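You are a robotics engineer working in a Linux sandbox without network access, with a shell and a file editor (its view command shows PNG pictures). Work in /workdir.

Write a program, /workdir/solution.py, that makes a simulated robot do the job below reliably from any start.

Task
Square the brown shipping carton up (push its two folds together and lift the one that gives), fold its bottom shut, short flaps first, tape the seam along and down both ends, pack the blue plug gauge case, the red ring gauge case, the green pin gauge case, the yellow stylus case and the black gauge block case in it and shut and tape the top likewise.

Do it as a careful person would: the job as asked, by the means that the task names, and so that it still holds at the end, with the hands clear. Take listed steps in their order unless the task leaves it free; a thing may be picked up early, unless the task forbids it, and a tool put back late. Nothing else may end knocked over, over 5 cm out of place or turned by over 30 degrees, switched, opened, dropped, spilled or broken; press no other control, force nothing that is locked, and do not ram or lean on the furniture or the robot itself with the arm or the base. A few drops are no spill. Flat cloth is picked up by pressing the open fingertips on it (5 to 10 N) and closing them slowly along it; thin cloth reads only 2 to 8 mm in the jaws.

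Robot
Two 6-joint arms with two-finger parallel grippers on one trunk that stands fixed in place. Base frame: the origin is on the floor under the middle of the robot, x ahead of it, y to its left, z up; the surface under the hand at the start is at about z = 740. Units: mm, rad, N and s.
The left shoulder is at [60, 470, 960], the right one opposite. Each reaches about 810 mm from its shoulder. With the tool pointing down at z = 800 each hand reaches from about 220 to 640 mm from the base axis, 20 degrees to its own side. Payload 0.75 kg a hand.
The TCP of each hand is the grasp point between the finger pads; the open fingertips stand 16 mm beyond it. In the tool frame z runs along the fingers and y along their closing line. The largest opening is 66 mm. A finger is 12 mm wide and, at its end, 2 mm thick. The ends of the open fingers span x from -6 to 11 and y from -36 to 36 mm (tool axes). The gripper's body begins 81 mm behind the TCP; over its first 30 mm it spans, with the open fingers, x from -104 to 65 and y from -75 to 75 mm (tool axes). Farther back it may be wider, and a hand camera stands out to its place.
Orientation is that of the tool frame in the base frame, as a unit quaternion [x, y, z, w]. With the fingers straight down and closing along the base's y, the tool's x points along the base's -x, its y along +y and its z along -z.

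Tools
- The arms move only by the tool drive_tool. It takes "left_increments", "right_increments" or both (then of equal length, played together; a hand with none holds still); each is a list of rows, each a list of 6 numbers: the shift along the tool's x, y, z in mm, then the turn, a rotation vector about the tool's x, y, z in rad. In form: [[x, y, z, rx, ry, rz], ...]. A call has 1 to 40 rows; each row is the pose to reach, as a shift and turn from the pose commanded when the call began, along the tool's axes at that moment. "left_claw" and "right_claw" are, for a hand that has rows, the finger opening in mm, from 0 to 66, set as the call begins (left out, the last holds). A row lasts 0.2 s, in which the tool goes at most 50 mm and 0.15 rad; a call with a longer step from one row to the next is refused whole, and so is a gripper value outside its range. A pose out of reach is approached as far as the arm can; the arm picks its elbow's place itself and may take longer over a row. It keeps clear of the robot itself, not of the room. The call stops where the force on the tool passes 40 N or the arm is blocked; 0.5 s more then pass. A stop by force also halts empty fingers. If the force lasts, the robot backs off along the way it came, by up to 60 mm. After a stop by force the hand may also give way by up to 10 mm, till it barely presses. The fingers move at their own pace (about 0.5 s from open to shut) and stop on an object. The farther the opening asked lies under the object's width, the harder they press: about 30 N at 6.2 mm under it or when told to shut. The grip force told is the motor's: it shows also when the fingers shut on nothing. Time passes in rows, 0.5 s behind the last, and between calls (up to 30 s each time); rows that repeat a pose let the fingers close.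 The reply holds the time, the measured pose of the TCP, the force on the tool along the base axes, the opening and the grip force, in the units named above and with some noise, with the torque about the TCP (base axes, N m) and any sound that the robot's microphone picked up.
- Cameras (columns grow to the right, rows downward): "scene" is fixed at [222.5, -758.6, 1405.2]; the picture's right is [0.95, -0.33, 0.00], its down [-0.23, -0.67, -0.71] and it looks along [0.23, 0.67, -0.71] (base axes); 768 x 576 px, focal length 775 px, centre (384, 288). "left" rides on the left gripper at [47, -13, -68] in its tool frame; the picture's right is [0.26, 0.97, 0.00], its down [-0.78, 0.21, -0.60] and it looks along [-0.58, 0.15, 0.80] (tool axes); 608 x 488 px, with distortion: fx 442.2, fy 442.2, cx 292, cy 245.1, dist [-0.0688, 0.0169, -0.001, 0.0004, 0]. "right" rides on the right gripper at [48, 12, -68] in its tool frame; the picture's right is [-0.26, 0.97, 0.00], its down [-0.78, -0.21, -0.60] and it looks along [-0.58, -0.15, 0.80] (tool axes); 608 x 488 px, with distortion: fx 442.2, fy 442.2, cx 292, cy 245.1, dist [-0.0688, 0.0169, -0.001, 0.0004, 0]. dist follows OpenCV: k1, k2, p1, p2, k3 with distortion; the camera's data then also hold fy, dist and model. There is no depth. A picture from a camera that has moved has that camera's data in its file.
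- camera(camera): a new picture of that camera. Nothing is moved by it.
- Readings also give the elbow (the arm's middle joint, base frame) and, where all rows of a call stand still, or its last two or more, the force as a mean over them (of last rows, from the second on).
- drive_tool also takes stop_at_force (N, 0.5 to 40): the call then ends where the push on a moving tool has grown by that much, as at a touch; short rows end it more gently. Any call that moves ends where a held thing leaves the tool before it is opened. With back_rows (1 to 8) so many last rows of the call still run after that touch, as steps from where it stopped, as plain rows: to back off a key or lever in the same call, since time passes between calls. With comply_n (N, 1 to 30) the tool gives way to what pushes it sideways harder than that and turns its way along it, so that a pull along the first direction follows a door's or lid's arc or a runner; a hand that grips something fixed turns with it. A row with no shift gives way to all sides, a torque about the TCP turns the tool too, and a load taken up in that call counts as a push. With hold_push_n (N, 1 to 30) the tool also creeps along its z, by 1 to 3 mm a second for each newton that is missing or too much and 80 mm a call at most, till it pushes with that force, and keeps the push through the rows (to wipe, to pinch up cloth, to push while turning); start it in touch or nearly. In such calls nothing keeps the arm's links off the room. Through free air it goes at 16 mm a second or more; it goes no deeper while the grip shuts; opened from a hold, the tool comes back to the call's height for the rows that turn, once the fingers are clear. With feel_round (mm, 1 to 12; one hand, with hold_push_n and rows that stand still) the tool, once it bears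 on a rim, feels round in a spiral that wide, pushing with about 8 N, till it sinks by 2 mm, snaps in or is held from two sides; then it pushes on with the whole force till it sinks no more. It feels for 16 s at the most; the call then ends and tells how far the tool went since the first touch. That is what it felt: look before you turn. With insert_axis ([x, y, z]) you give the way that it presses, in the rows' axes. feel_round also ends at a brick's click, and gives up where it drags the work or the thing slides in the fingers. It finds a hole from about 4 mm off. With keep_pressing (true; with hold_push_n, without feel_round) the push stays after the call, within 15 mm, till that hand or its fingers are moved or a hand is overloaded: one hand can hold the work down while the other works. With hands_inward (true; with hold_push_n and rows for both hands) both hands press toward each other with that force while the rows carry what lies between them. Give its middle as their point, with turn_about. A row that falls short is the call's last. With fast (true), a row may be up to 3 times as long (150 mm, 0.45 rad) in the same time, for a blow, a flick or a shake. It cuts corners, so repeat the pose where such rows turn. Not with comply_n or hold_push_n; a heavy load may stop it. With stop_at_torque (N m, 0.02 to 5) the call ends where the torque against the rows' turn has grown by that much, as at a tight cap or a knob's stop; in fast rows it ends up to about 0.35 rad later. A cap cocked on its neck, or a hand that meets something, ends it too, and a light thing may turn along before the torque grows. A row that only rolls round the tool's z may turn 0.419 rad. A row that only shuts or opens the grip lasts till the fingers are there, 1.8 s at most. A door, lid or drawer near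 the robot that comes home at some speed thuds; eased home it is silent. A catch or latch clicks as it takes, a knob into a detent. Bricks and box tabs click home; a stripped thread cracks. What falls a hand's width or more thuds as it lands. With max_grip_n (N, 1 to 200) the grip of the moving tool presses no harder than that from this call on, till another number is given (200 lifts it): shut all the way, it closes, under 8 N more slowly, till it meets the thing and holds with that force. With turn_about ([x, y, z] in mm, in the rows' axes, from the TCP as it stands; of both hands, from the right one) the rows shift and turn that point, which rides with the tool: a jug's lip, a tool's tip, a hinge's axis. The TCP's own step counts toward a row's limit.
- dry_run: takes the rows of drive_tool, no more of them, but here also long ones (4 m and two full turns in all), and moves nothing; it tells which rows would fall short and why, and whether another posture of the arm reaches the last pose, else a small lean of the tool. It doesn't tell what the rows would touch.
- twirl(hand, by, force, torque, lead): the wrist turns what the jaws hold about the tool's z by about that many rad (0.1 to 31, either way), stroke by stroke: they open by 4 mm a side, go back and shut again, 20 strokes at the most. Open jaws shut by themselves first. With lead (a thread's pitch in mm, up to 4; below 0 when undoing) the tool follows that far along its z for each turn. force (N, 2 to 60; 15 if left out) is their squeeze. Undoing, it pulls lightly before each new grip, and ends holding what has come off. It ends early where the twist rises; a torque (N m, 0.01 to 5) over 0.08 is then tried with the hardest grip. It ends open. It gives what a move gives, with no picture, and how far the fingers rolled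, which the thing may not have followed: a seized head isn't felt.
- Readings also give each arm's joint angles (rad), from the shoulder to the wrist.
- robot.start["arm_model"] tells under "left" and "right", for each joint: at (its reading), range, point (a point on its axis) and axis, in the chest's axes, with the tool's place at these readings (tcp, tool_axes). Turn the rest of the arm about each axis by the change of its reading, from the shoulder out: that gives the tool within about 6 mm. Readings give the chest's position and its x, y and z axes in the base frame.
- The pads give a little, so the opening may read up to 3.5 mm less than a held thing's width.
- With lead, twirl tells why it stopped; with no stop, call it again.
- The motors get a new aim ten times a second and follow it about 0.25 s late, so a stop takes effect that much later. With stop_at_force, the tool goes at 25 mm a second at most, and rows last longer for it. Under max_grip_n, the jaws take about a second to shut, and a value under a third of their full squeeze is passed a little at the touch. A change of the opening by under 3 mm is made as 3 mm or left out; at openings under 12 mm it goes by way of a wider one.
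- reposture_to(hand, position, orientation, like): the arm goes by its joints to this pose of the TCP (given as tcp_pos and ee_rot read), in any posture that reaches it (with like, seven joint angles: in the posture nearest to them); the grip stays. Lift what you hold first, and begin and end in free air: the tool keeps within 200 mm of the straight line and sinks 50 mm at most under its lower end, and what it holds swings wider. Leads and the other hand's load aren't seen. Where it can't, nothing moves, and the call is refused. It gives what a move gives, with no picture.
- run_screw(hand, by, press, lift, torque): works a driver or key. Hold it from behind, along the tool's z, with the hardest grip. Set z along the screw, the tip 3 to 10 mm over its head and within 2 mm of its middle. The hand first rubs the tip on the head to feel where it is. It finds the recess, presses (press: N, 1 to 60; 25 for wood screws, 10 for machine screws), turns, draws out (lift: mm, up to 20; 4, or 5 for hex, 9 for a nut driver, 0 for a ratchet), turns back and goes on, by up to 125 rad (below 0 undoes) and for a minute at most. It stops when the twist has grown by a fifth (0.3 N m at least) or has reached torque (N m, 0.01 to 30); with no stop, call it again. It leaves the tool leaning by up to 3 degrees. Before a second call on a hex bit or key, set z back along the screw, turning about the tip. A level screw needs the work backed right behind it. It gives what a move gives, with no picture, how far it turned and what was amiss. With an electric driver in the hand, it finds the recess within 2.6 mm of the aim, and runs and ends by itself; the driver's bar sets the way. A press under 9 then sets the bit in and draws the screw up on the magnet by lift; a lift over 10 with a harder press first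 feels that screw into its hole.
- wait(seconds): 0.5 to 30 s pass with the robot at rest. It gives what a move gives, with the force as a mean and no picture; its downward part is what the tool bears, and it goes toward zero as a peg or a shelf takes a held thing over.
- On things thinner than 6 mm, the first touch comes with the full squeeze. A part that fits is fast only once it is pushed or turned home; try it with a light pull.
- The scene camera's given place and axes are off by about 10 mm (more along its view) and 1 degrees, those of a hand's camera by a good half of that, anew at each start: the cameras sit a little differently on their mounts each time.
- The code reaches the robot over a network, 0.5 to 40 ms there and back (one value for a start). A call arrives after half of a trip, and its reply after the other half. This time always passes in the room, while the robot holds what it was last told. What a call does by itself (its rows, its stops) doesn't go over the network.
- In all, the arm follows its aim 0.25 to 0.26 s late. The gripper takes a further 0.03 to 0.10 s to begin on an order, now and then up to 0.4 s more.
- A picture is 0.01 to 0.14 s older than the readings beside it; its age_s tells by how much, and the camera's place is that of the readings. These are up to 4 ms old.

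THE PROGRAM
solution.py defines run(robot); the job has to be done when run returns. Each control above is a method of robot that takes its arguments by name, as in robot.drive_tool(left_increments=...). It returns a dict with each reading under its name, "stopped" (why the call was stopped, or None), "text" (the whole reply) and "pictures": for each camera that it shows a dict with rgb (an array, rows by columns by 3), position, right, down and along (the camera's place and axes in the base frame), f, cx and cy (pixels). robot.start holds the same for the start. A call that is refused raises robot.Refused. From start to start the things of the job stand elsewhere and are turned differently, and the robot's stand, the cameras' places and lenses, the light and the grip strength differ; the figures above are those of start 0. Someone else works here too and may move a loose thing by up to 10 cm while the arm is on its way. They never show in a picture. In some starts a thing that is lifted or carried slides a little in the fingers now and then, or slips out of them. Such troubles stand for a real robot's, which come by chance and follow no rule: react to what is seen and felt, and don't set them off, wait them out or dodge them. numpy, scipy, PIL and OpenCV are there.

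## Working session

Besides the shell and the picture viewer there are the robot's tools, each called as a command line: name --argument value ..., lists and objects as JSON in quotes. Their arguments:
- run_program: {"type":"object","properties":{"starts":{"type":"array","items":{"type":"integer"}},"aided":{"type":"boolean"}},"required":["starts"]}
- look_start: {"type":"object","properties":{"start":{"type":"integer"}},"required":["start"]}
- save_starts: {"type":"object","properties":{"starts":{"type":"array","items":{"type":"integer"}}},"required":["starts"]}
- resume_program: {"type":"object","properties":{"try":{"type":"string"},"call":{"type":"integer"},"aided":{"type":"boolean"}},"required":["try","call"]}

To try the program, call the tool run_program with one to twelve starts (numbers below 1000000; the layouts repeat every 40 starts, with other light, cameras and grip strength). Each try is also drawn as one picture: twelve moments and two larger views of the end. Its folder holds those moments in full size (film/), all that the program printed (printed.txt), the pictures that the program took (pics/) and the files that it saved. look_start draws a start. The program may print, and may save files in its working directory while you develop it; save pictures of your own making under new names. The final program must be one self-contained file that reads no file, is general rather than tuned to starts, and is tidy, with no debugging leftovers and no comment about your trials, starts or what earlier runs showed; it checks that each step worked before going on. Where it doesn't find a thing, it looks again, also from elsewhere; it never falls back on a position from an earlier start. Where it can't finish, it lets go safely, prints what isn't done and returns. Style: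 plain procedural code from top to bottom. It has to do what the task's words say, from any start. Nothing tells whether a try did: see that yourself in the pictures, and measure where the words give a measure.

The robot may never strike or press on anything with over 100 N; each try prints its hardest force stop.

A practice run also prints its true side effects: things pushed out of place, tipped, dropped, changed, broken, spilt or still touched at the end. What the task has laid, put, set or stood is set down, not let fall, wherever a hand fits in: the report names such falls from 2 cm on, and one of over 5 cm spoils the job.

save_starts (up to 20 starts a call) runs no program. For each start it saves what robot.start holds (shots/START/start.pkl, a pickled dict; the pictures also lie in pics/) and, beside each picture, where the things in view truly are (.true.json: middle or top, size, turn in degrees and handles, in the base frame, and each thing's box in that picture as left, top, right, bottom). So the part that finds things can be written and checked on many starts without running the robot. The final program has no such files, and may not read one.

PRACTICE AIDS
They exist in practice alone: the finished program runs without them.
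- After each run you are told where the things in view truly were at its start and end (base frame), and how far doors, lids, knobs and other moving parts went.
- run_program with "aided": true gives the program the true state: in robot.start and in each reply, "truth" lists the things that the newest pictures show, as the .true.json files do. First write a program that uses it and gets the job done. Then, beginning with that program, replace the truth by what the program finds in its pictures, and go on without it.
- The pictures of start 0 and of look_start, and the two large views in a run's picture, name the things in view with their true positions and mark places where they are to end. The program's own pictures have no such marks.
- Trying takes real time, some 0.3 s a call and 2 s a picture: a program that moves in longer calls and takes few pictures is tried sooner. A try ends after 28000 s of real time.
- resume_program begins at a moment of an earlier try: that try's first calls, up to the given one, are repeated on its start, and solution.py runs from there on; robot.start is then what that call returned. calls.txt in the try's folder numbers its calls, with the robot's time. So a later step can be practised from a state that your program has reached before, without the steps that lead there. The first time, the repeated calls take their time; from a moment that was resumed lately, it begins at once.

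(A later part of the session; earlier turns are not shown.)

```bash
cd /workdir; cat dev/ways.py
```

```text
from see import *

# Where each case goes in the carton: the far or near row, how far to the left, and the height of the case beneath it.
PACKING = dict(blue=(1, 0, 0), red=(-1, 27, 0), green=(-1, -28, 0), yellow=(1, 0, 28), black=(-1, 0, 31))


def sin(degrees):
    return np.sin(rad(degrees))


def cos(degrees):
    return np.cos(rad(degrees))


def at(place, R, push=(0, 0, 0), point=(2, 0, 16)):
    """The pose that puts a point of the hand, as a rule its tip, at a place."""
    return np.asarray(place, float) - R @ point, R, np.asarray(push, float)


def lean(toward, degrees, x):
    return frame(-Z * cos(degrees) - unit(toward) * sin(degrees), x)


def sides(x):
    """The directions away from the robot and to its left, as a thing is turned."""
    return rot(Z, x[2]).T[:2]


def sliding(place, to, R):
    """A hand that presses down on a place and draws it to another."""
    return [at(place + 60 * Z, R), at(place + 8 * Z, R), at(place, R, -7 * Z), at(to, R, 4 * unit(to - place) - 7 * Z), at(to + 3 * Z, R), at(to + 60 * Z, R)]


def squaring(x, back, angles, off=0, up=0):
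    """The hands at the two folds of the carton as it opens to these angles; the left one leans back toward the robot by so many degrees."""
    w, u = sides(x)
    front = np.r_[x[:2], TABLE + 3.5 + up] + u * 80 * np.cos(x[3])
    way = dict(left=[], right=[])
    for angle in angles:
        wall = Z * sin(angle) - u * cos(angle)
        squeeze, inward = (np.interp(angle, [12, 35, 50, 65, 76, 100, 120], f) * (off == 0) for f in (
            [20, 8, 4, 3, 3, 2, 2], [0, 0, 4, 10, 16, 16, 9]))
        down = 5 * Z * (up == 0)
        R = rot(u, -rad(back)) @ lean(u, np.interp(angle, [45, 75], [26, 31]), -w)
        way['left'].append(at(front + u * (119 + off) - 2.5 * Z, R, -np.interp(angle, [65, 76], [squeeze, 0]) * u - down))
        way['right'].append(at(front - u * (115 + off) + wall * 163, lean(u, np.interp(angle, [20, 80], [0, 27]), -u),
                               squeeze * u - inward * wall - down * (angle < 5) / 2, (-8, 0, 6)))
    return way


def tipping(x, to, angles, back=0):
    """The right hand at the upper long flap of the lying carton as it is stood up and carried to another place."""
    way = []
    for angle in angles:
        now = x[:3] + (to - x[:3]) * angle / 90
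        w, u = sides(now)
        along = rot(u, rad(20 + angle * 7 / 9)) @ w
        hinge = np.r_[now[:2], TABLE + 130.5 * sin(angle) + 83.5 * cos(angle)] + rot(u, rad(angle)) @ (81.7 * Z - 50.5 * w)
        way.append((hinge - along * (35 + back), frame(along, -u)))
    return dict(right=way)


def short_folding(x, height, angles, radius=48, off=0):
    """The inner fingers of both hands on the short flaps as these are bent in to these angles."""
    w, u = sides(x)
    way = dict(left=[], right=[])
    for hand, o, back in zip(HANDS, (u, -u), (15, 5)):
        for angle in angles:
            flap, out = Z * cos(angle) - o * sin(angle), o * cos(angle) + Z * sin(angle)
            R = frame(-Z - o * np.tan(rad(np.interp(angle, [0, 90, 160], [25, 20, 12]))) + w * np.tan(rad(back)), -w)
            way[hand].append(at(np.r_[x[:2], height + 47] + o * 116.7 + flap * radius + out * (3 + off) + w * 20, R,
                                point=(6, -34 * np.sign(R[:, 1] @ o), 16)))
    return way


def long_folding(x, height, angles, radius=60, off=0, press=0):
    """The shut fingers of both hands on the long flaps as these are bent to these angles."""
    w, u = sides(x)
    return {hand: [at(np.r_[x[:2], height + 50.5] + o * 81.7 + (Z * cos(a) - o * sin(a)) * radius + (o * cos(a) + Z * sin(a)) * (3 + off)
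                      + u * (45 + ahead * cos(a)), R, -press * Z * (a > 88)) for a in angles]
            for hand, o, ahead, R in (('left', -w, 0, lean(u - w, 45, u - w) @ rot(Z, rad(150))), ('right', w, 10, lean(-u, 30, u)))}


def spreading(x, angles, off=0, up=0):
    """The shut fingers of both hands inside the long top flaps as these are bent outward to these angles."""
    w, u = sides(x)
    return {hand: [at(np.r_[x[:2], TABLE + 103 + up] + o * (79 - off) + (Z * cos(a) + o * sin(a)) * 66 + u * along, R) for a in angles]
            for hand, o, along, R in (('left', -w, 35, lean(u, 42, -u)), ('right', w, 50, lean(-u, 25, u)))}


def holding(x, height, whole, ups):
    """The left hand holding the carton: at a corner for a whole strip, else astride the seam."""
    w, u = sides(x)
    top = np.r_[x[:2], height + 52.3]
    if whole:
        R = lean(u - w, 58, u - w)
        return dict(left=[at(top + 70 * u - 60 * w + up * Z, R @ rot(Z, rad(25)), -16 * Z * (up < 0.5)) for up in ups])
    return dict(left=[at(top + 75 * u + (up + 1.7) * Z, lean(u, 45, -u), -12 * Z * (up < 0.5), (8, 0, 16)) for up in ups])


def gun_pose(roller, ahead, slant, rock, push=(0, 0, 0)):
    """The pose that puts the gun's roller at a place, with its handle slanting ahead and rocked in the fingers by so many degrees."""
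    swing, length, side = S['gun']
    along, forward, across = -Z * cos(slant) - ahead * sin(slant), ahead * cos(slant) - Z * sin(slant), np.cross(ahead, Z)
    R = rot(across, -rad(rock)) @ frame(along * cos(swing) - across * sin(swing), across)
    return at(roller - length * along - 33 * forward - side * across, R, push, PIVOT)


def taping(x, height, whole):
    """The right hand's ways for one strip of tape: to its start, along the seam, down the right end, and through the cut."""
    s = -sides(x)[1]
    top = np.r_[x[:2], height + 52.3]
    if whole:
        start = [(-153, 45, 25, 7, 0, 0), (-150, -40, 14, 7, 0, 0)]
        seam = [(-140, -40, 14, -6.5, 0, 0), (-131.5, -40, 14, -6.5, 6, 0), (-131.5, -25, 15, -6.5, 6, -2), (-131.5, -5, 18, -6.5, 6, -2),
                (-130.5, 6, 20, -6.5, 3, -2), (-123.5, 13, 22, -6.5, 2, -1), (-113.5, 12, 25, -6.5, 2, 3), (-93, 12, 30, -6.5, 2, 6),
                (0, 12, 40, -6.5, 2, 6)]
    else:
        start = [(130, 70, 25, 0, 0, 0), (20, 50, 25, 0, 0, 0)]
        seam = [(20, 30, 25, -6.5, 0, 0), (20, 12, 25, -6.5, 0, 6), (35, 12, 30, -6.5, 2, 6)]
    seam += [(103, 12, 58, -6.5, 2, 6), (118, 12, 58, -6.5, 2, 4)]
    end = [(132, 13, 58, -6.5, 2, 0), (140, 0, 59, -6.5, 0, 0), (138, -18, 60, -6.5, 0, 0), (134, -18, 60, 8, 0, 0), (131.5, -18, 60, 8, -6, 0),
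           (131.5, -50, 60, 8, -6, 1)]
    cut = [(131.5, -50, 45, 8, -4, 0), (131.5, -50, 33, 8, -4, 0)]
    away = [(180, -45, 30, 8, 0, 0), (215, 60, 25, 8, 0, 0)]
    return [dict(right=[gun_pose(top + along * s + up * Z, s, slant, rock, forward * s - down * Z)
                        for along, up, slant, rock, forward, down in part]) for part in (start, seam, end, cut, away)]


def rolling(x, to, second, angles, lift=0, squeeze=0, off=0):
    """Both hands on the short walls of the carton as it is given a quarter turn, top toward the robot, and carried to another place."""
    deep, high, away, up = (91.7, 83.5, 2, 45) if second else (83.5, 91.7, 40, 55)
    way = dict(left=[], right=[])
    for angle in angles:
        now = x[:3] + (to - x[:3]) * angle / 90
        w, u = sides(now)
        grip = np.r_[now[:2], TABLE + lift + deep * sin(angle) + high * cos(angle)] + rot(u, -rad(angle)) @ (away * w + up * Z)
        for hand, o in zip(HANDS, (u, -u)):
            way[hand].append(at(grip + o * (119 + off), rot(u, rad(105 - angle)) @ lean(o, 77.5, o), -o * squeeze, (3, 0, 16)))
    return way


def gun_lifting(x, heights):
    """The right hand at the handle of the lying gun, and on the arc on which the gun comes to hang."""
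    ahead, left = sides(x)
    grip = np.r_[x[:2], TABLE + 39] - 137 * ahead - 26 * left
    return dict(right=[(grip + ahead * np.interp(up, [0, 60, 120, 180], [0, 12, 42, 72]) + up * Z, lean(-ahead, 10, -ahead)) for up in heights])


def gun_laying(x, follow):
    """The right hand setting the hanging gun down on its nose and laying it over; it leans along with the gun for so many degrees."""
    swing, length, _ = S['gun']
    ahead, left = sides(x)
    nose = np.r_[x[:2], TABLE] + 116 * ahead - 26 * left
    return dict(right=[at(nose - (length + 10) * (ahead * sin(a) - Z * cos(a)) + 29 * (ahead * cos(a) + Z * sin(a)) * min(a / 15, 1) + up * Z,
                          lean(-ahead, tilt, -ahead), point=PIVOT)
                       for a, tilt, up in ((0, swing, 50), (0, swing, 15), (15, swing + min(follow, 15), 0), (32, swing + follow, 0), (34, 25, 0), (45, 20, 0),
                                           (60, 15, 0), (75, 12, 0), (90, 10, 0))])


def dragging(x, ups):
    """The right hand astride the right flap of the standing carton."""
    w, u = sides(x)
    return [at(np.r_[x[:2], HEIGHTS[S['rests on']] + 78 + up] - 116.7 * u, lean(-w, 0, -w)) for up in ups]


def floor(x):
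    """The height of the tray's floor or of the table, whichever lies at this place."""
    return TABLE + 4 * np.all(np.abs(sides(S['tray'])[:, :2] @ (x[:2] - S['tray'][:2])) < [135, 95])


def gripping(x, turn, pitch, ups):
    """A hand astride a case, turned and leaning by so many degrees."""
    along = rot(Z, x[2] + rad(turn)) @ X
    return [at(np.r_[x[:2], floor(x) + 16 + up], lean(-along, pitch, along), point=PIVOT) for up in ups]


def packing(x, colour, facing, ups):
    """The right hand lowering a case into the carton, leaning so that its broad body stays in the middle; facing is the side of its camera."""
    (row, along, beneath), half, (w, u) = PACKING[colour], CASES[colour][1] / 2, sides(x)
    inner = 14 + beneath / 10
    R = frame(-Z + (row * (inner + half) * w + (along - 11 * facing) * u) / 117, facing * u)
    return dict(right=[at(np.r_[x[:2], TABLE + 5 + beneath + up] + row * inner * w + along * u, R, -4 * Z * (up == 0),
                          PIVOT + [0, -half * np.sign(row * R[:, 1] @ w), 16]) for up in ups])


def note_gun(x):
    S['gun place'] = np.array(x)
    centre, axes = level(x, TABLE + 28)
    S['things']['gun'] = [(centre, axes @ rot(Z, a), np.array([48, 27, 28])) for a in rad([0, 60, 120])] + [
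        (centre + axes @ [-124, -26, 0], axes, np.array([64, 12, 20])), (centre + axes @ [30, -42, 0], axes, np.array([90, 32, 28]))]


def note_tray(x):
    centre, axes = level(x, TABLE + 8)
    S['things']['tray'] = [(centre + axes @ at, axes, np.array(half)) for at, half in (
        ([131, 0, 0], [4, 95, 8]), ([-131, 0, 0], [4, 95, 8]), ([0, 91, 0], [135, 4, 8]), ([0, -91, 0], [135, 4, 8]))]


def note_case(colour, x):
    half = np.array(CASES[colour]) / 2
    S['cases'][colour] = x
    S['things'][colour] = [(*level(x, floor(x) + half[2]), half)]


def note_carton(x):
    S['carton'], S['flaps'][S['rests on'] == 'bottom'] = np.array(x), np.array(x[4:])
    S['things']['carton'] = [(face.mean(axis=0), frame(np.cross(a, b), a), np.array([np.linalg.norm(a), np.linalg.norm(b), 5]) / 2)
                             for face in carton_shape(x) for a, b in [face[[1, 3]] - face[0]]]


def note_room(leaflet, clutter):
    S['things'].update(table=[(np.array([500, 0, TABLE - 100]), np.eye(3), np.array([900, 1500, 100]))],
                       stand=[(np.array([0, 0, 783]), np.eye(3), np.array([195, 700, 50]))],
                       clutter=[(np.array([500, clutter - 300, TABLE]), np.eye(3), np.array([400, 300, 55]))],
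                       leaflet=[(np.array([leaflet + 104, -170, TABLE + 132]), rot(Y, rad(37)), np.array([4, 520, 166]))])


def outline(x, deep, long):
    """Points round the foot of a rectangle with these half sizes."""
    return rims(block(*level(x, TABLE + 8), np.array([deep, long, 0]))[-1:], 40)[0]


def flat_rooms(x, to, back):
    """Room for sliding the flat carton to another place and squaring it there."""
    skip = ('carton', 'table', 'stand')
    yield min(to[0] - S['edge'] - 60, to[0] - 198 * abs(np.sin(to[2])) - S['edge'] - 25)
    yield from room(dict(left=squaring(to, back, [2, 76], 10)['left'] + squaring(to, back, [76])['left']), 0)
    yield from room(dict(right=squaring(to, back, [2, 20], 10)['right'] + squaring(to, back, [45, 70, 90, 110, 138])['right']))
    first = np.minimum(distances(outline(x, 131, 196), skip).min(axis=0), 5)
    for t in (1, 0.5, 0.25, 0.1):
        yield 12 + 4 * (distances(outline(x + t * (to - x), 131, 196), skip).min(axis=0) - first).min()
    lying = np.r_[to[:2] + 80 * np.cos(to[3]) * sides(to)[1][:2], to[2]]
    for back in (0, 80):
        yield from room(tipping(lying, lying, [0], back))


def standing_rooms(x, deep):
    """Room for the carton itself at this place."""
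    yield outline(x, deep, 119)[:, 0].min() - S['edge'] + 10
    yield distances(outline(x, deep, 119), ('carton', 'table')).min() - 5


def closing_rooms(x, height):
    """Room for folding and taping the upper end of the carton at this place."""
    yield from standing_rooms(x, 84)
    skip = ('carton', 'table', 'gun')
    for part in taping(x, height, True):
        yield from room(part, 22, skip)
    yield from room(short_folding(x, height, [153, 100, 50, 0]))
    yield from room(long_folding(x, height, [95, 50, 0, -40]), 0)
    yield from room(holding(x, height, False, [0, 60]))
    yield from room(holding(x, height, True, [0, 30]), 0)
    if height == HEIGHTS['flaps']:
        yield from room(rolling(x, x, False, [0], off=12), 40)
    centre, axes = level(x, height)
    hand = balls('right', ik('right', *gun_lifting(S['gun place'], [0])['right'][0]), 66)
    yield (np.linalg.norm(np.maximum(np.abs((hand[:, :3] - centre) @ axes)[:, :2] - [84, 119], 0), axis=1) - hand[:, 3])[:-4].min()


def lying_rooms(x):
    """Room for laying the carton on its side at this place and for taking it up again."""
    yield from standing_rooms(x, 92)
    yield from room(rolling(x, x, False, [90], off=12), 40)
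    yield from room(rolling(x, x, True, [0], off=12), 40)


def upright_rooms(x):
    """Room for setting the carton on its bottom at this place and for spreading its top flaps."""
    yield from standing_rooms(x, 84)
    yield from room(rolling(x, x, True, [90], off=12), 40)
    yield from room(spreading(x, [0, 36]), 0)
```

```bash
cd /workdir; cat dev/job.py
```

```text
from ways import *

SURVEY = dict(
    left=[[0.35, 0.69, 0.98, 0.8, 1.66, 0.04], [1.1, 0.25, 1.19, -0.12, 2.04, 0.49], [1.44, 0.6, 0.72, -0.91, 1.5, -2.25],
          [1.33, -0.04, 1.96, -1.12, 0.54, -1.79], [1.17, -0.68, 2.44, -0.67, 1.08, -1.02], [0.17, 0.15, 1.26, 0.65, 2.0, 0.51],
          [0.15, 0.2, 1.23, 0.78, 1.63, 1.15], [0.31, 0.08, 1.61, 0.51, 1.16, 2.48], [-0.45, -0.98, 2.71, 1.25, 1.34, 1.1]],
    right=[[0.4, 0.09, 1.61, 0.08, 1.06, -2.13], [0.79, -0.21, 1.59, -0.27, 1.96, -0.93], [1.53, 0.69, 1.09, -1.16, 1.61, -1.51],
           [1.3, -0.43, 2.8, -2.13, 0.66, -0.73], [0.94, -0.94, 2.33, -0.4, 1.19, 2.71], [0.35, -0.01, 1.38, 0.59, 1.97, 0.4],
           [0.71, 0.58, 0.98, 0.09, 1.72, 2.26], [-0.3, -0.32, 1.77, 0.38, 1.8, 0.53], [-0.79, -0.08, 1.55, 0.67, 1.77, 1.46],
           [-0.82, 0.1, 1.58, 0.51, 1.96, -0.17], [-1.23, -0.39, 2.79, 0.98, 1.58, 0.4]])


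def check(fine, complaint):
    if not fine:
        raise Trouble(complaint)


def park(*hands):
    for hand in hands:
        travel(hand, fk(hand, SURVEY[hand][-1]))


def approach(ways, opening, **options):
    """Takes each hand to the first pose of its way, then all of them together along the rest."""
    for hand, way in ways.items():
        travel(hand, way[0], opening)
    move(**{hand: way[1:] for hand, way in ways.items()}, **options)


def viewpoint(hand, target, distance, height, others):
    """A free pose nearby from which a hand's camera sees a place from about this height (degrees), and not from the side of the others."""
    mind_other(hand)
    place, axes = S[hand]['lens']
    options = []
    for around in range(0, 360, 24):
        for up in (height - 12, height, height + 12):
            back = rot(Z, rad(around)) @ [cos(up), 0, sin(up)]
            alike = sum(max(back @ unit(eye - target) - 0.6, 0) for eye in others)
            for roll in range(0, 360, 40):
                R = frame(-back, np.cross(back, Z)) @ rot(Z, rad(roll)) @ rot([-1, -0.5, 0], 0.11) @ axes.T
                pose = target + distance * back - R @ place, R
                options.append((length(S[hand]['q'], ik(hand, *pose)) / 60 + abs(up - height) / 4 + 60 * alike, pose))
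    pose = choose(options, lambda pose: (margin(hand, *pose), gaps(hand, ik(hand, *pose), 66).min() - 20), 20)
    check(pose, f'the {hand} hand finds no place to look from')
    return pose


def look(hands, target, distance, height, views=()):
    """Adds to these views a new one by each of these hands."""
    eyes = [v['eye'] for v in views]
    for hand in hands:
        p, R = viewpoint(hand, target, distance, height, eyes)
        travel(hand, (p, R), 66, hold=1)
        eyes.append(p + R @ S[hand]['lens'][0])
    return list(views) + [snap(hand) for hand in hands]


def locate(*rests, hands=HANDS):
    """Looks where the carton is and how its walls and flaps stand; rests are the ways it may be resting, the likeliest first."""
    known, views, rests = S['carton'], [], rests or [S['rests on']]
    middle = np.r_[known[:2], TABLE + 20 + 60 * np.sin(known[3]) + 50 * (rests[0] == 'flaps')]
    spread = np.r_[40, 40, 0.25, 0.45 * (rests[0] == 'side') + 0.05, [0.08] * 4]
    for _ in range(3):
        for _ in range(2 // len(hands)):
            views = look(hands, middle, 420, 50 if rests[0] == 'side' else 42, views)
        fits = []
        for shift in [0 * X] + [rot(Z, a) @ X * 75 for a in range(6)]:
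            for S['rests on'] in rests:
                guess = np.r_[known[:2] + shift[:2], known[2:4], S['flaps'][S['rests on'] == 'bottom']]
                fits += [(*fit(views, 'brown', carton_shape, guess, spread, reach)[::-1], S['rests on']) for reach in (6, 25)]
            agrees, x, S['rests on'] = max(fits, key=lambda f: f[0])
            dbg_carton(x, agrees)
            if agrees > 0.78 - 0.03 * len(views):
                note_carton(x)
                return x
    raise Trouble('the carton is not to be seen')


def locate_gun():
    views, centre = [], S['gun place'][:2] - 50 * sides(S['gun place'])[0][:2]
    for distance in (330, 420, 420):
        views = look(['right'], np.r_[centre, TABLE + 40], distance, 70, views)
        x = find(views, 'red', gun_shape, TABLE + 50, centre - 300, centre + 300, range(-180, 180, 6))
        dbg('gun', x if x is None else np.r_[x[:2] - (rot(Z, x[2]) @ [35, 9, 0])[:2], np.degrees(x[2])], np.array(S['dbg']) * 100, truly('red tape'))
        if x is not None:
            note_gun(x)
            return x
    raise Trouble('the tape gun is not to be seen')


def survey():
    """look over the table"""
    S['things'] = dict(table=[(np.array([500, 0, TABLE]), np.eye(3), np.array([900, 1500, 100]))],
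                       leaflet=[(np.array([608, -170, 884]), rot(Y, rad(37)), np.array([5, 600, 180]))])
    park(*HANDS)
    views = []
    for hand in HANDS:
        for q in SURVEY[hand]:
            travel(hand, fk(hand, q), 66, hold=1)
            views.append(snap(hand))
        learn_camera(hand, views)
    calibrate(views)
    for hand in HANDS:
        restart(hand)
    points = grid((60, -600), (600, 300), 3, TABLE)
    S['edge'] = np.percentile(points[np.argmax(overview(views, 'white', points) > 0.6, axis=0), 0, 0], 25)
    S['rests on'] = 'side'
    flat = find(views, 'brown', flat_shape, TABLE + 8, (0, -700), (800, 300), range(-60, 61, 5))
    dbg('edge', S['edge'], 'flat', flat, np.array(S['dbg']) * 100)
    check(flat is not None, 'the flat carton is not to be seen')
    gun = find(views, 'red', gun_shape, TABLE + 50, (0, -900), (800, flat[1]), range(-180, 180, 6))
    dbg('gun', gun, np.array(S['dbg']) * 100)
    check(gun is not None, 'the tape gun is not to be seen')
    points = grid((S['edge'], flat[1]), (800, 500), 3, TABLE + 12)
    S['tray'] = search(overview(views, 'grey', points), points, tray_shape, rad(range(-90, 90, 3)))[0]
    S.update({'gun home': gun, 'gun': (26, 253, 0), 'cases': {}, 'flaps': np.zeros((2, 4)).tolist()})
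    for colour in CASES:
        x = find(views, colour, case_shape(colour), TABLE + 4 + CASES[colour][2], S['tray'] - 260, S['tray'] + 260)
        dbg(colour, x, np.array(S['dbg']) * 100, truly(colour))
        check(x is not None, f'the {colour} case is not to be seen')
        note_case(colour, x)
    note_room(min(S['edge'] + 360, flat[0] - 80 * np.sin(flat[2]) + 165), gun[1] - 150)
    note_carton(np.r_[flat, rad(2), np.zeros(4)])
    note_gun(gun)
    note_tray(S['tray'])


def slide(strokes, thing):
    """Presses the shut fingertips down on a thing and draws it along; strokes lists for each hand from where to where it may go."""
    ways = {}
    for hand, choice in strokes.items():
        inward = (SHOULDER[hand] - choice[0][0]) * [1, 1, 0]
        options = [(tilt / 3 + abs(turn) / 90 + 2 * i, sliding(place, to, lean(inward, tilt, rot(Z, rad(turn)) @ inward))) for i, (place, to) in enumerate(choice)
                   for tilt in (0, 7, 14, 22, 30) for turn in (-90, 90, 0, -45, 45, -135, 135) if tilt < 15 or abs(turn) == 90]
        ways[hand] = choose(options, lambda way: room({hand: way}, 0, ('table', 'carton', thing)))
        check(ways[hand], f'the {hand} hand has no room to slide the {thing}')
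    approach({hand: way[:2] for hand, way in ways.items()}, 0, speed=15)
    for part, speed in ((slice(2, 3), 5), (slice(3, 4), 8), (slice(4, 6), 15)):
        move(**{hand: way[part] for hand, way in ways.items()}, speed=speed, hold=1)


def slide_gun(aside):
    """slide the tape gun"""
    for _ in range(4):
        x = locate_gun()
        now, wanted = (np.r_[g[:2], TABLE + 56] - 25 * sides(g)[0] for g in (x, S['gun home'] - aside * Y))
        if np.linalg.norm(wanted - now) < 14:
            return
        slide(dict(right=[(now, wanted)]), 'gun')
        note_gun(x + wanted - now)
    raise Trouble('the tape gun does not slide')


def lay_out():
    """Slides the flat carton to where both hands have room at its folds. Returns its figures and the lean of the left hand."""
    for _ in range(5):
        x = locate('side')
        options = [(np.hypot(dx, dy) / 40 + 6 * bool(dx or dy or turn) + back / 8 + turn / 4, (x + np.r_[dx, dy, rad(turn), np.zeros(5)], back))
                   for dx in range(-150, 61, 15) for dy in range(-80, 61, 10) for turn in (0, 12, 24) for back in (0, 8, 16)]
        plan = choose(options, lambda option: flat_rooms(x, *option), 10)
        check(plan, 'there is no room to square the carton')
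        to = plan[0]
        dbg('plan', ints(to[:2] - x[:2]), np.degrees(to[2] - x[2]), plan[1], round(min(flat_rooms(x, *plan))))
        if np.all(to == x):
            return plan
        spots = dict(right=[(0, 0)]) if to[2] == x[2] else dict(left=[(-100, 165), (-50, 170), (0, 175)], right=[(40, -120)])
        slide({hand: [[np.r_[y[:2], TABLE + 9] + spot @ sides(y) for y in (x, to)] for spot in spots[hand]] for hand in spots}, 'carton')
        note_carton(to)
    raise Trouble('the carton does not slide')


def square():
    """square the carton up"""
    x, back = lay_out()
    first, u = max(np.degrees(x[3]), 2), sides(x)[1]
    above, down = (squaring(x, back, [first], 10, up) for up in (45, 0))
    for hand, opening in zip(HANDS, (0, 66)):
        travel(hand, above[hand][0], opening)
    move(**down, speed=10, hold=1)
    move(**squaring(x, back, [first]), speed=4, hold=2)
    for a, b in ((first, 15), (15, 45), (45, 65), (65, 76)):
        move(**squaring(x, back, np.linspace(a, b, 6)), speed=7)
    p, R = goal('left')
    move(left=[(p + 12 * u + 3 * Z, R), (p + 25 * u + 50 * Z, R), (p + 110 * u + 200 * Z, R)], speed=12)
    move(right=squaring(x, back, range(78, 139, 6))['right'], speed=10)
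    call('wait', seconds=25)
    move(right=squaring(x, back, range(135, 74, -10), off=0.1)['right'], speed=12)
    p, R = goal('right')
    move(right=[(p - 20 * u + 60 * Z, R)])
    note_carton(np.r_[x[:2] + 80 * cos(first) * u[:2], x[2], np.pi / 2, x[4:]])
    check(abs(np.degrees(locate()[3]) - 90) < 9, 'the carton is not square')


def best_place(rooms, *arguments):
    """The place and turn for the carton, near the middle between the arms, that leaves most room."""
    options = [(np.hypot(dx, dy) / 30 + abs(turn) / 4, np.array([385 + dx, dy - 165, rad(turn)]))
               for dx in range(-45, 76, 15) for dy in range(-90, 91, 15) for turn in (-8, 0, 8)]
    place = choose(options, lambda x: rooms(x, *arguments), 12)
    check(place is not None, 'there is no room for the carton')
    dbg('place', np.r_[place[:2], np.degrees(place[2])], min(rooms(place, *arguments)))
    return place


def stand_up():
    """stand the carton up"""
    x, to = S['carton'], best_place(closing_rooms, HEIGHTS['flaps'])
    approach(dict(right=tipping(x, to, [0], 80)['right'] + tipping(x, to, [0])['right']), 60, speed=15)
    move(right=[goal('right')], right_claw=0, hold=4)
    move(**tipping(x, to, range(5, 91, 5)), speed=10, turn=0.07)
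    move(right=[goal('right')], right_claw=30, hold=3)
    move(**tipping(x, to, [90], 80))
    S['rests on'] = 'flaps'
    note_carton(np.r_[to, np.pi / 2, np.zeros(4)])
    locate('flaps', 'side')
    check(S['rests on'] == 'flaps', 'the carton does not stand')


def miss(hand):
    """How far a hand's tip is from where it is meant to be."""
    (p, R), (g, G) = pose(hand), goal(hand)
    return p - g + (R - G) @ S[hand]['tip']


def fold_short():
    """fold the short flaps in"""
    x, height = S['carton'], HEIGHTS[S['rests on']]
    ways = short_folding(x, height, [-5, 0], off=22)
    approach(ways, 66)
    move(**short_folding(x, height, [*range(0, 150, 12), 153]), speed=10)
    check(all(np.linalg.norm(miss(hand)) < 15 for hand in HANDS), 'a short flap does not go down')
    call('wait', seconds=22)
    move(**short_folding(x, height, [130, 110, 85, 60]), speed=12)
    move(**short_folding(x, height, [15], radius=115))
    note_carton(np.r_[x[:5], np.pi / 2, x[6], np.pi / 2])


def fold_long():
    """fold the long flaps in"""
    x, height = locate(), HEIGHTS[S['rests on']]
    first = min(np.degrees(x[[4, 6]].min()), 0)
    approach(long_folding(x, height, [first - 5, first], off=22), 0)
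    move(**long_folding(x, height, np.linspace(first, 91, 12), press=6), speed=10, hold=1)
    check(all(miss(hand)[2] < 14 for hand in HANDS), 'a long flap does not go down')
    call('wait', seconds=20)
    move(**long_folding(x, height, [80, 60, 40]), speed=10)
    move(**long_folding(x, height, [20], radius=110, off=20))
    note_carton(np.r_[x[:4], rad([54, 90, 54, 90])])


def carry_gun(swing, length, side):
    S['gun'], axes = (swing, length, side), held_axes(swing, 0)
    S['right'].update(tip=PIVOT + axes @ [length, -33, side], load=(4, PIVOT + axes @ [112, 12, 0]),
                      held=[[*(PIVOT + axes @ [along, left, 0]), r] for along, left, r in ((60, 0, 25), (147, 26, 62), (225, -20, 45))])


def beside(turn=0, slant=5):
    """The pose in which the gun waits to the right of the carton."""
    x = S['carton']
    return gun_pose(np.r_[x[:2], TABLE + 170] - 270 * sides(x)[1], rot(Z, rad(turn)) @ -Y, slant, 0)


def measure_gun():
    """Looks with the left hand at how the gun hangs in the right."""
    p, R, _ = beside(45)
    travel('left', viewpoint('left', p + R @ PIVOT - 110 * Z, 380, 20, [p + 300 * X, p - 300 * X]), 66)
    views = []
    for turn in (15, 75):
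        move(right=[beside(turn)], speed=15, turn=0.07, hold=2)
        view, (p, R) = snap('left'), pose('right')
        views.append(dict(view, eye=(view['eye'] - p) @ R, axes=R.T @ view['axes']))
    x, agrees = max((fit(views, 'red', held_shape, np.array([swing, 253, 0, 0.]), np.array([10, 10, 3, 5])) for swing in (10, 26, 42)), key=lambda f: f[1])
    dbg('held', x, agrees, true_gun())
    check(agrees > 0.5, 'the tape gun is not to be seen in the hand')
    return x[:3]


def take_gun():
    """take up the tape gun"""
    x = locate_gun()
    above, grip, *lifts = gun_lifting(x, [60, 0, 60, 120, 180, 290])['right']
    travel('right', above, 66, hold=1)
    seen, agrees = fit([snap('right')], 'red', gun_shape, x, np.array([15, 15, 0.15]))
    dbg('again', seen - x, agrees)
    check(agrees > 0.5 and np.linalg.norm(seen - x) < 8, 'the tape gun has been moved')
    move(right=[(grip[0] + 25 * Z, grip[1]), grip], speed=10, right_claw=54)
    settle('right')
    move(right=[grip], right_claw=0, hold=4)
    check(17 < width('right') < 28, 'the handle is not between the fingers')
    del S['things']['gun']
    S['right']['load'] = (2, np.zeros(3))
    move(right=lifts, speed=8)
    tilt = 46
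    for _ in range(4):
        carry_gun(tilt, 253, 0)
        move(right=[beside()], speed=15, turn=0.05, hold=2)
        carry_gun(26, 253, 0)
        carry_gun(*measure_gun())
        if 21 < S['gun'][0] < 32:
            return
        tilt = tilt + 26 - S['gun'][0] if S['gun'][0] < 26 else 6
    raise Trouble('the tape gun does not hang right')


def tape(whole):
    """tape the seam"""
    x, height = locate(hands=['left']), HEIGHTS[S['rests on']]
    approach(holding(x, height, whole, [30, 12, 0] if whole else [70, 40, 0]), 0 if whole else 66, speed=8, hold=2)
    check(miss('left')[2] < 10, 'the flaps do not shut')
    start, seam, end, cut, away = taping(x, height, whole)
    S['heard'] = ''
    move(right=away['right'][-1:] + start['right'], speed=15, turn=0.05)
    move(**seam, speed=6, turn=0.05)
    move(**end, speed=5, turn=0.05)
    move(**cut, speed=15, turn=0.05)
    dbg(S['heard'])
    move(right=away['right'] + [beside()], speed=15, turn=0.05)
    move(**holding(x, height, whole, [50]), speed=10)
    note_carton(np.r_[x[:4], rad([90] * 4)])
    check('snap' in S['heard'], 'the tape is not cut')


def lay_gun():
    """put the tape gun down"""
    places = [(back / 10 + (30 - follow) / 2, (S['gun home'] - 45 * Y - back * X, follow)) for back in range(0, 121, 15) for follow in (30, 24, 18, 12)]
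    x, follow = choose(places, lambda place: room(gun_laying(*place), 22), 10) or places[0][1]
    dbg('lay', x[:2] - S['gun home'][:2], follow, min(room(gun_laying(x, follow), 22)))
    way = gun_laying(x, follow)['right']
    move(right=way[:2], speed=15, turn=0.05)
    S['right'].update(tip=np.array([2., 0, 16]), load=(2, PIVOT), held=[])
    move(right=way[2:], speed=10, turn=0.06)
    S['right']['load'] = None
    move(right=way[-1:], right_claw=50, hold=3)
    move(right=[(way[-1][0] + 90 * Z, way[-1][1])])
    note_gun(x)
    locate_gun()


def quarter_turn(x, to, second):
    approach(rolling(x, to, second, [0, 0], off=14), 40)
    move(**rolling(x, to, second, [0], off=2), speed=6)
    move(**rolling(x, to, second, [0], squeeze=8), speed=6, hold=2)
    move(**rolling(x, to, second, range(0, 91, 15), 10, 8), speed=15)
    move(**rolling(x, to, second, [90], -1, 8), speed=6)
    move(**rolling(x, to, second, [90], off=14), speed=8)
    move(**rolling(x, to, second, [90], 70, off=20))


def turn_over():
    """turn the carton over"""
    x = locate('flaps', 'side', 'bottom')
    if S['rests on'] == 'flaps':
        to = best_place(lying_rooms)
        quarter_turn(x, to, False)
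        S['rests on'] = 'side'
        note_carton(np.r_[to[:2] - 39.4 * sides(to)[0][:2], to[2], x[3:]])
        x = locate('side', 'flaps')
    if S['rests on'] == 'side':
        to = best_place(upright_rooms)
        quarter_turn(x + np.r_[39.4 * sides(x)[0], np.zeros(5)], to, True)
        S['rests on'] = 'bottom'
        note_carton(np.r_[to, x[3], np.zeros(4)])
        locate('bottom', 'side')
    check(S['rests on'] == 'bottom', 'the carton does not stand on its bottom')


def spread():
    """bend the long top flaps outward"""
    x = S['carton']
    approach({hand: spreading(x, [0], 18, 50)[hand] + spreading(x, [0], 18)[hand] for hand in HANDS}, 0, speed=15)
    move(**spreading(x, [0, 12, 24, 36]), speed=6, hold=8)
    move(**spreading(x, [5]), speed=10)
    move(**spreading(x, [0], 10, 70))
    note_carton(np.r_[x[:4], rad([-14, 0, -14, 0])])
    locate()


def drag(to):
    """Draws the open carton to another place by its right flap."""
    x = S['carton']
    approach(dict(right=dragging(x, [80, 0])), 45, speed=15)
    move(right=[goal('right')], right_claw=0, hold=4)
    move(right=dragging(to, [0]), speed=8, turn=0.04, hold=1)
    move(right=[goal('right')], right_claw=30, hold=3)
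    move(right=dragging(to, [80]))
    note_carton(np.r_[to[:3], x[3:]])
    locate()


def make_room():
    """draw the carton aside"""
    x = S['carton']

    def rooms(to):
        yield from standing_rooms(to, 84)
        for colour in CASES:
            yield from room(packing(to, colour, 1 - 2 * (colour == 'green'), [0, 200]), 40)
        note_carton(to)
        yield 20 if best_grip('right', 'blue', S['cases']['blue']) else min(handover_rooms('blue', handover('blue')))

    to = choose([(2 * bool(dx or dy) + np.hypot(dx, dy) / 50, x + np.r_[dx, dy, np.zeros(6)]) for dx in (0, 30) for dy in range(0, -181, -30)], rooms, 8)
    note_carton(x)
    check(to is not None, 'there is no room for packing')
    dbg('aside', (to - x)[:2])
    if np.any(to != x):
        drag(to)


def bring_back():
    """draw the carton between the hands"""
    for _ in range(3):
        if min(closing_rooms(S['carton'], HEIGHTS[S['rests on']])) > 3:
            return
        drag(best_place(closing_rooms, HEIGHTS[S['rests on']]))


def locate_case(colour):
    known, views = S['cases'][colour], []
    for far in (130, 250, 400):
        views = look(HANDS[:1 + (far > 130 or known[1] < 0)], np.r_[known[:2], TABLE], 250 + far / 2, 65, views)
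        x = find(views, colour, case_shape(colour, floor(known)), TABLE + CASES[colour][2], known - far, known + far)
        if x is not None:
            return note_case(colour, x)
    raise Trouble(f'the {colour} case is not to be seen')


def grip_rooms(hand, colour, x, turn, pitch):
    return room({hand: gripping(x, turn, pitch, [0, 50])}, 66, ('table', colour))


def best_grip(hand, colour, x):
    """The turn and lean in which a hand has most room at a case, or None."""
    length = CASES[colour][0]
    turns = (0, 180, 90, 270) if colour == 'red' or hand == 'left' and length < 55 else (0, 180)
    pitches = range(-40, 41, 10) if hand == 'left' else range(-20, 21, 10)
    return choose([(abs(pitch) / 5 + abs(skew) / 3 + turn % 180 / 45, (turn + skew, pitch)) for turn in turns for pitch in pitches
                   for skew in (0, -10, 10, -20, 20)], lambda grip: grip_rooms(hand, colour, x, *grip), 10)


def handover_rooms(colour, plan):
    if not plan:
        yield -1
        return
    grip, x, pitch = plan
    foot = outline(x, *np.array(CASES[colour][:2]) / 2)
    yield foot[:, 0].min() - S['edge'] - 5
    yield distances(foot, ('table', colour)).min()
    yield from grip_rooms('left', colour, x, 90 * round(grip[0] / 90), pitch)
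    yield max(min(10, *grip_rooms('right', colour, x, turn, pitch)) - pitch / 8 for turn in (0, 180) for pitch in (0, 20))


def handover(colour):
    """How the left hand takes a case, and where and in which lean it sets it down for the right one; or None."""
    grip, wall = best_grip('left', colour, S['cases'][colour]), S['carton'][1] + 119
    return grip and choose([(np.hypot(x - 330, y - 100) / 60 + abs(more) / 8, (grip, np.array([x, wall + y, rad(yaw)]), grip[1] + more))
                            for x in range(260, 441, 20) for y in range(70, 171, 20) for yaw in range(0, 360, 30) for more in (0, -15, 15)],
                           lambda plan: handover_rooms(colour, plan), 8)


def take_case(hand, colour, grip):
    x = S['cases'][colour]
    travel(hand, gripping(x, *grip, [50])[0], 66, hold=1)
    seen, agrees = fit([snap(hand)], colour, case_shape(colour, floor(x)), x, np.array([15, 15, 0.25]))
    dbg('again', colour, (seen - x) * [1, 1, 57], agrees, truly(colour))
    check(agrees > 0.45 and np.linalg.norm(seen - x) < 15, f'the {colour} case has been moved')
    move(**{hand: gripping(seen, *grip, [25, 0])}, speed=8)
    settle(hand)
    move(**{hand: [goal(hand)], hand + '_claw': 0}, hold=4)
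    check(-6 < width(hand) - CASES[colour][1] < 12, f'the {colour} case is not between the fingers')
    del S['things'][colour]
    S[hand].update(load=(1.5, PIVOT), held=[[CASES[colour][0] * a, 0, 13, 30] for a in (-0.25, 0.25)])
    move(**{hand: gripping(seen, *grip, [70])}, speed=12)


def put_case(hand, way, opening):
    travel(hand, way[0], speed=30, turn=0.12)
    move(**{hand: way[1:-1]}, speed=14)
    move(**{hand: way[-1:]}, speed=5, hold=1)
    check(miss(hand)[2] < 18, 'the case does not go down')
    S[hand].update(load=None, held=[])
    move(**{hand: [goal(hand)], hand + '_claw': opening}, hold=4)
    move(**{hand: way[-2::-1]}, speed=16)


def relay(colour):
    """Has the left hand set a case down where the right one can take it."""
    plan = handover(colour)
    check(plan, f'there is no place to hand the {colour} case over')
    grip, x, pitch = plan
    dbg('relay', colour, grip, x * [1, 1, 57.3], pitch, min(handover_rooms(colour, plan)))
    take_case('left', colour, grip)
    put_case('left', gripping(x, 90 * round(grip[0] / 90), pitch, [60, 12, -2]), 66)
    note_case(colour, x)
    park('left')


def pack(colour):
    """pack the case"""
    if S.pop('trouble', None):
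        locate()
        locate_case(colour)
    if not best_grip('right', colour, S['cases'][colour]):
        relay(colour)
    grip = best_grip('right', colour, S['cases'][colour])
    check(grip, f'the right hand has no room at the {colour} case')
    way = choose([(-facing * PACKING[colour][1], packing(S['carton'], colour, facing, [200, 100, 20, 0])) for facing in (1, -1)],
                 lambda way: room(way, 40, ('carton', 'table')), 20)
    check(way, 'the right hand has no room over the carton')
    take_case('right', colour, grip)
    put_case('right', way['right'], CASES[colour][1] + 18)


def attempt(step, *arguments):
    return step(*arguments)


STEPS = [(survey,), (slide_gun, 45), (square,), (stand_up,), (fold_short,), (fold_long,), (take_gun,), (tape, False), (tape, True), (lay_gun,), (turn_over,),
         (spread,), (make_room,), *[(pack, colour) for colour in CASES], (bring_back,), (fold_short,), (fold_long,), (take_gun,), (tape, False), (tape, True), (lay_gun,), (slide_gun, 0), (park, *HANDS)]
```

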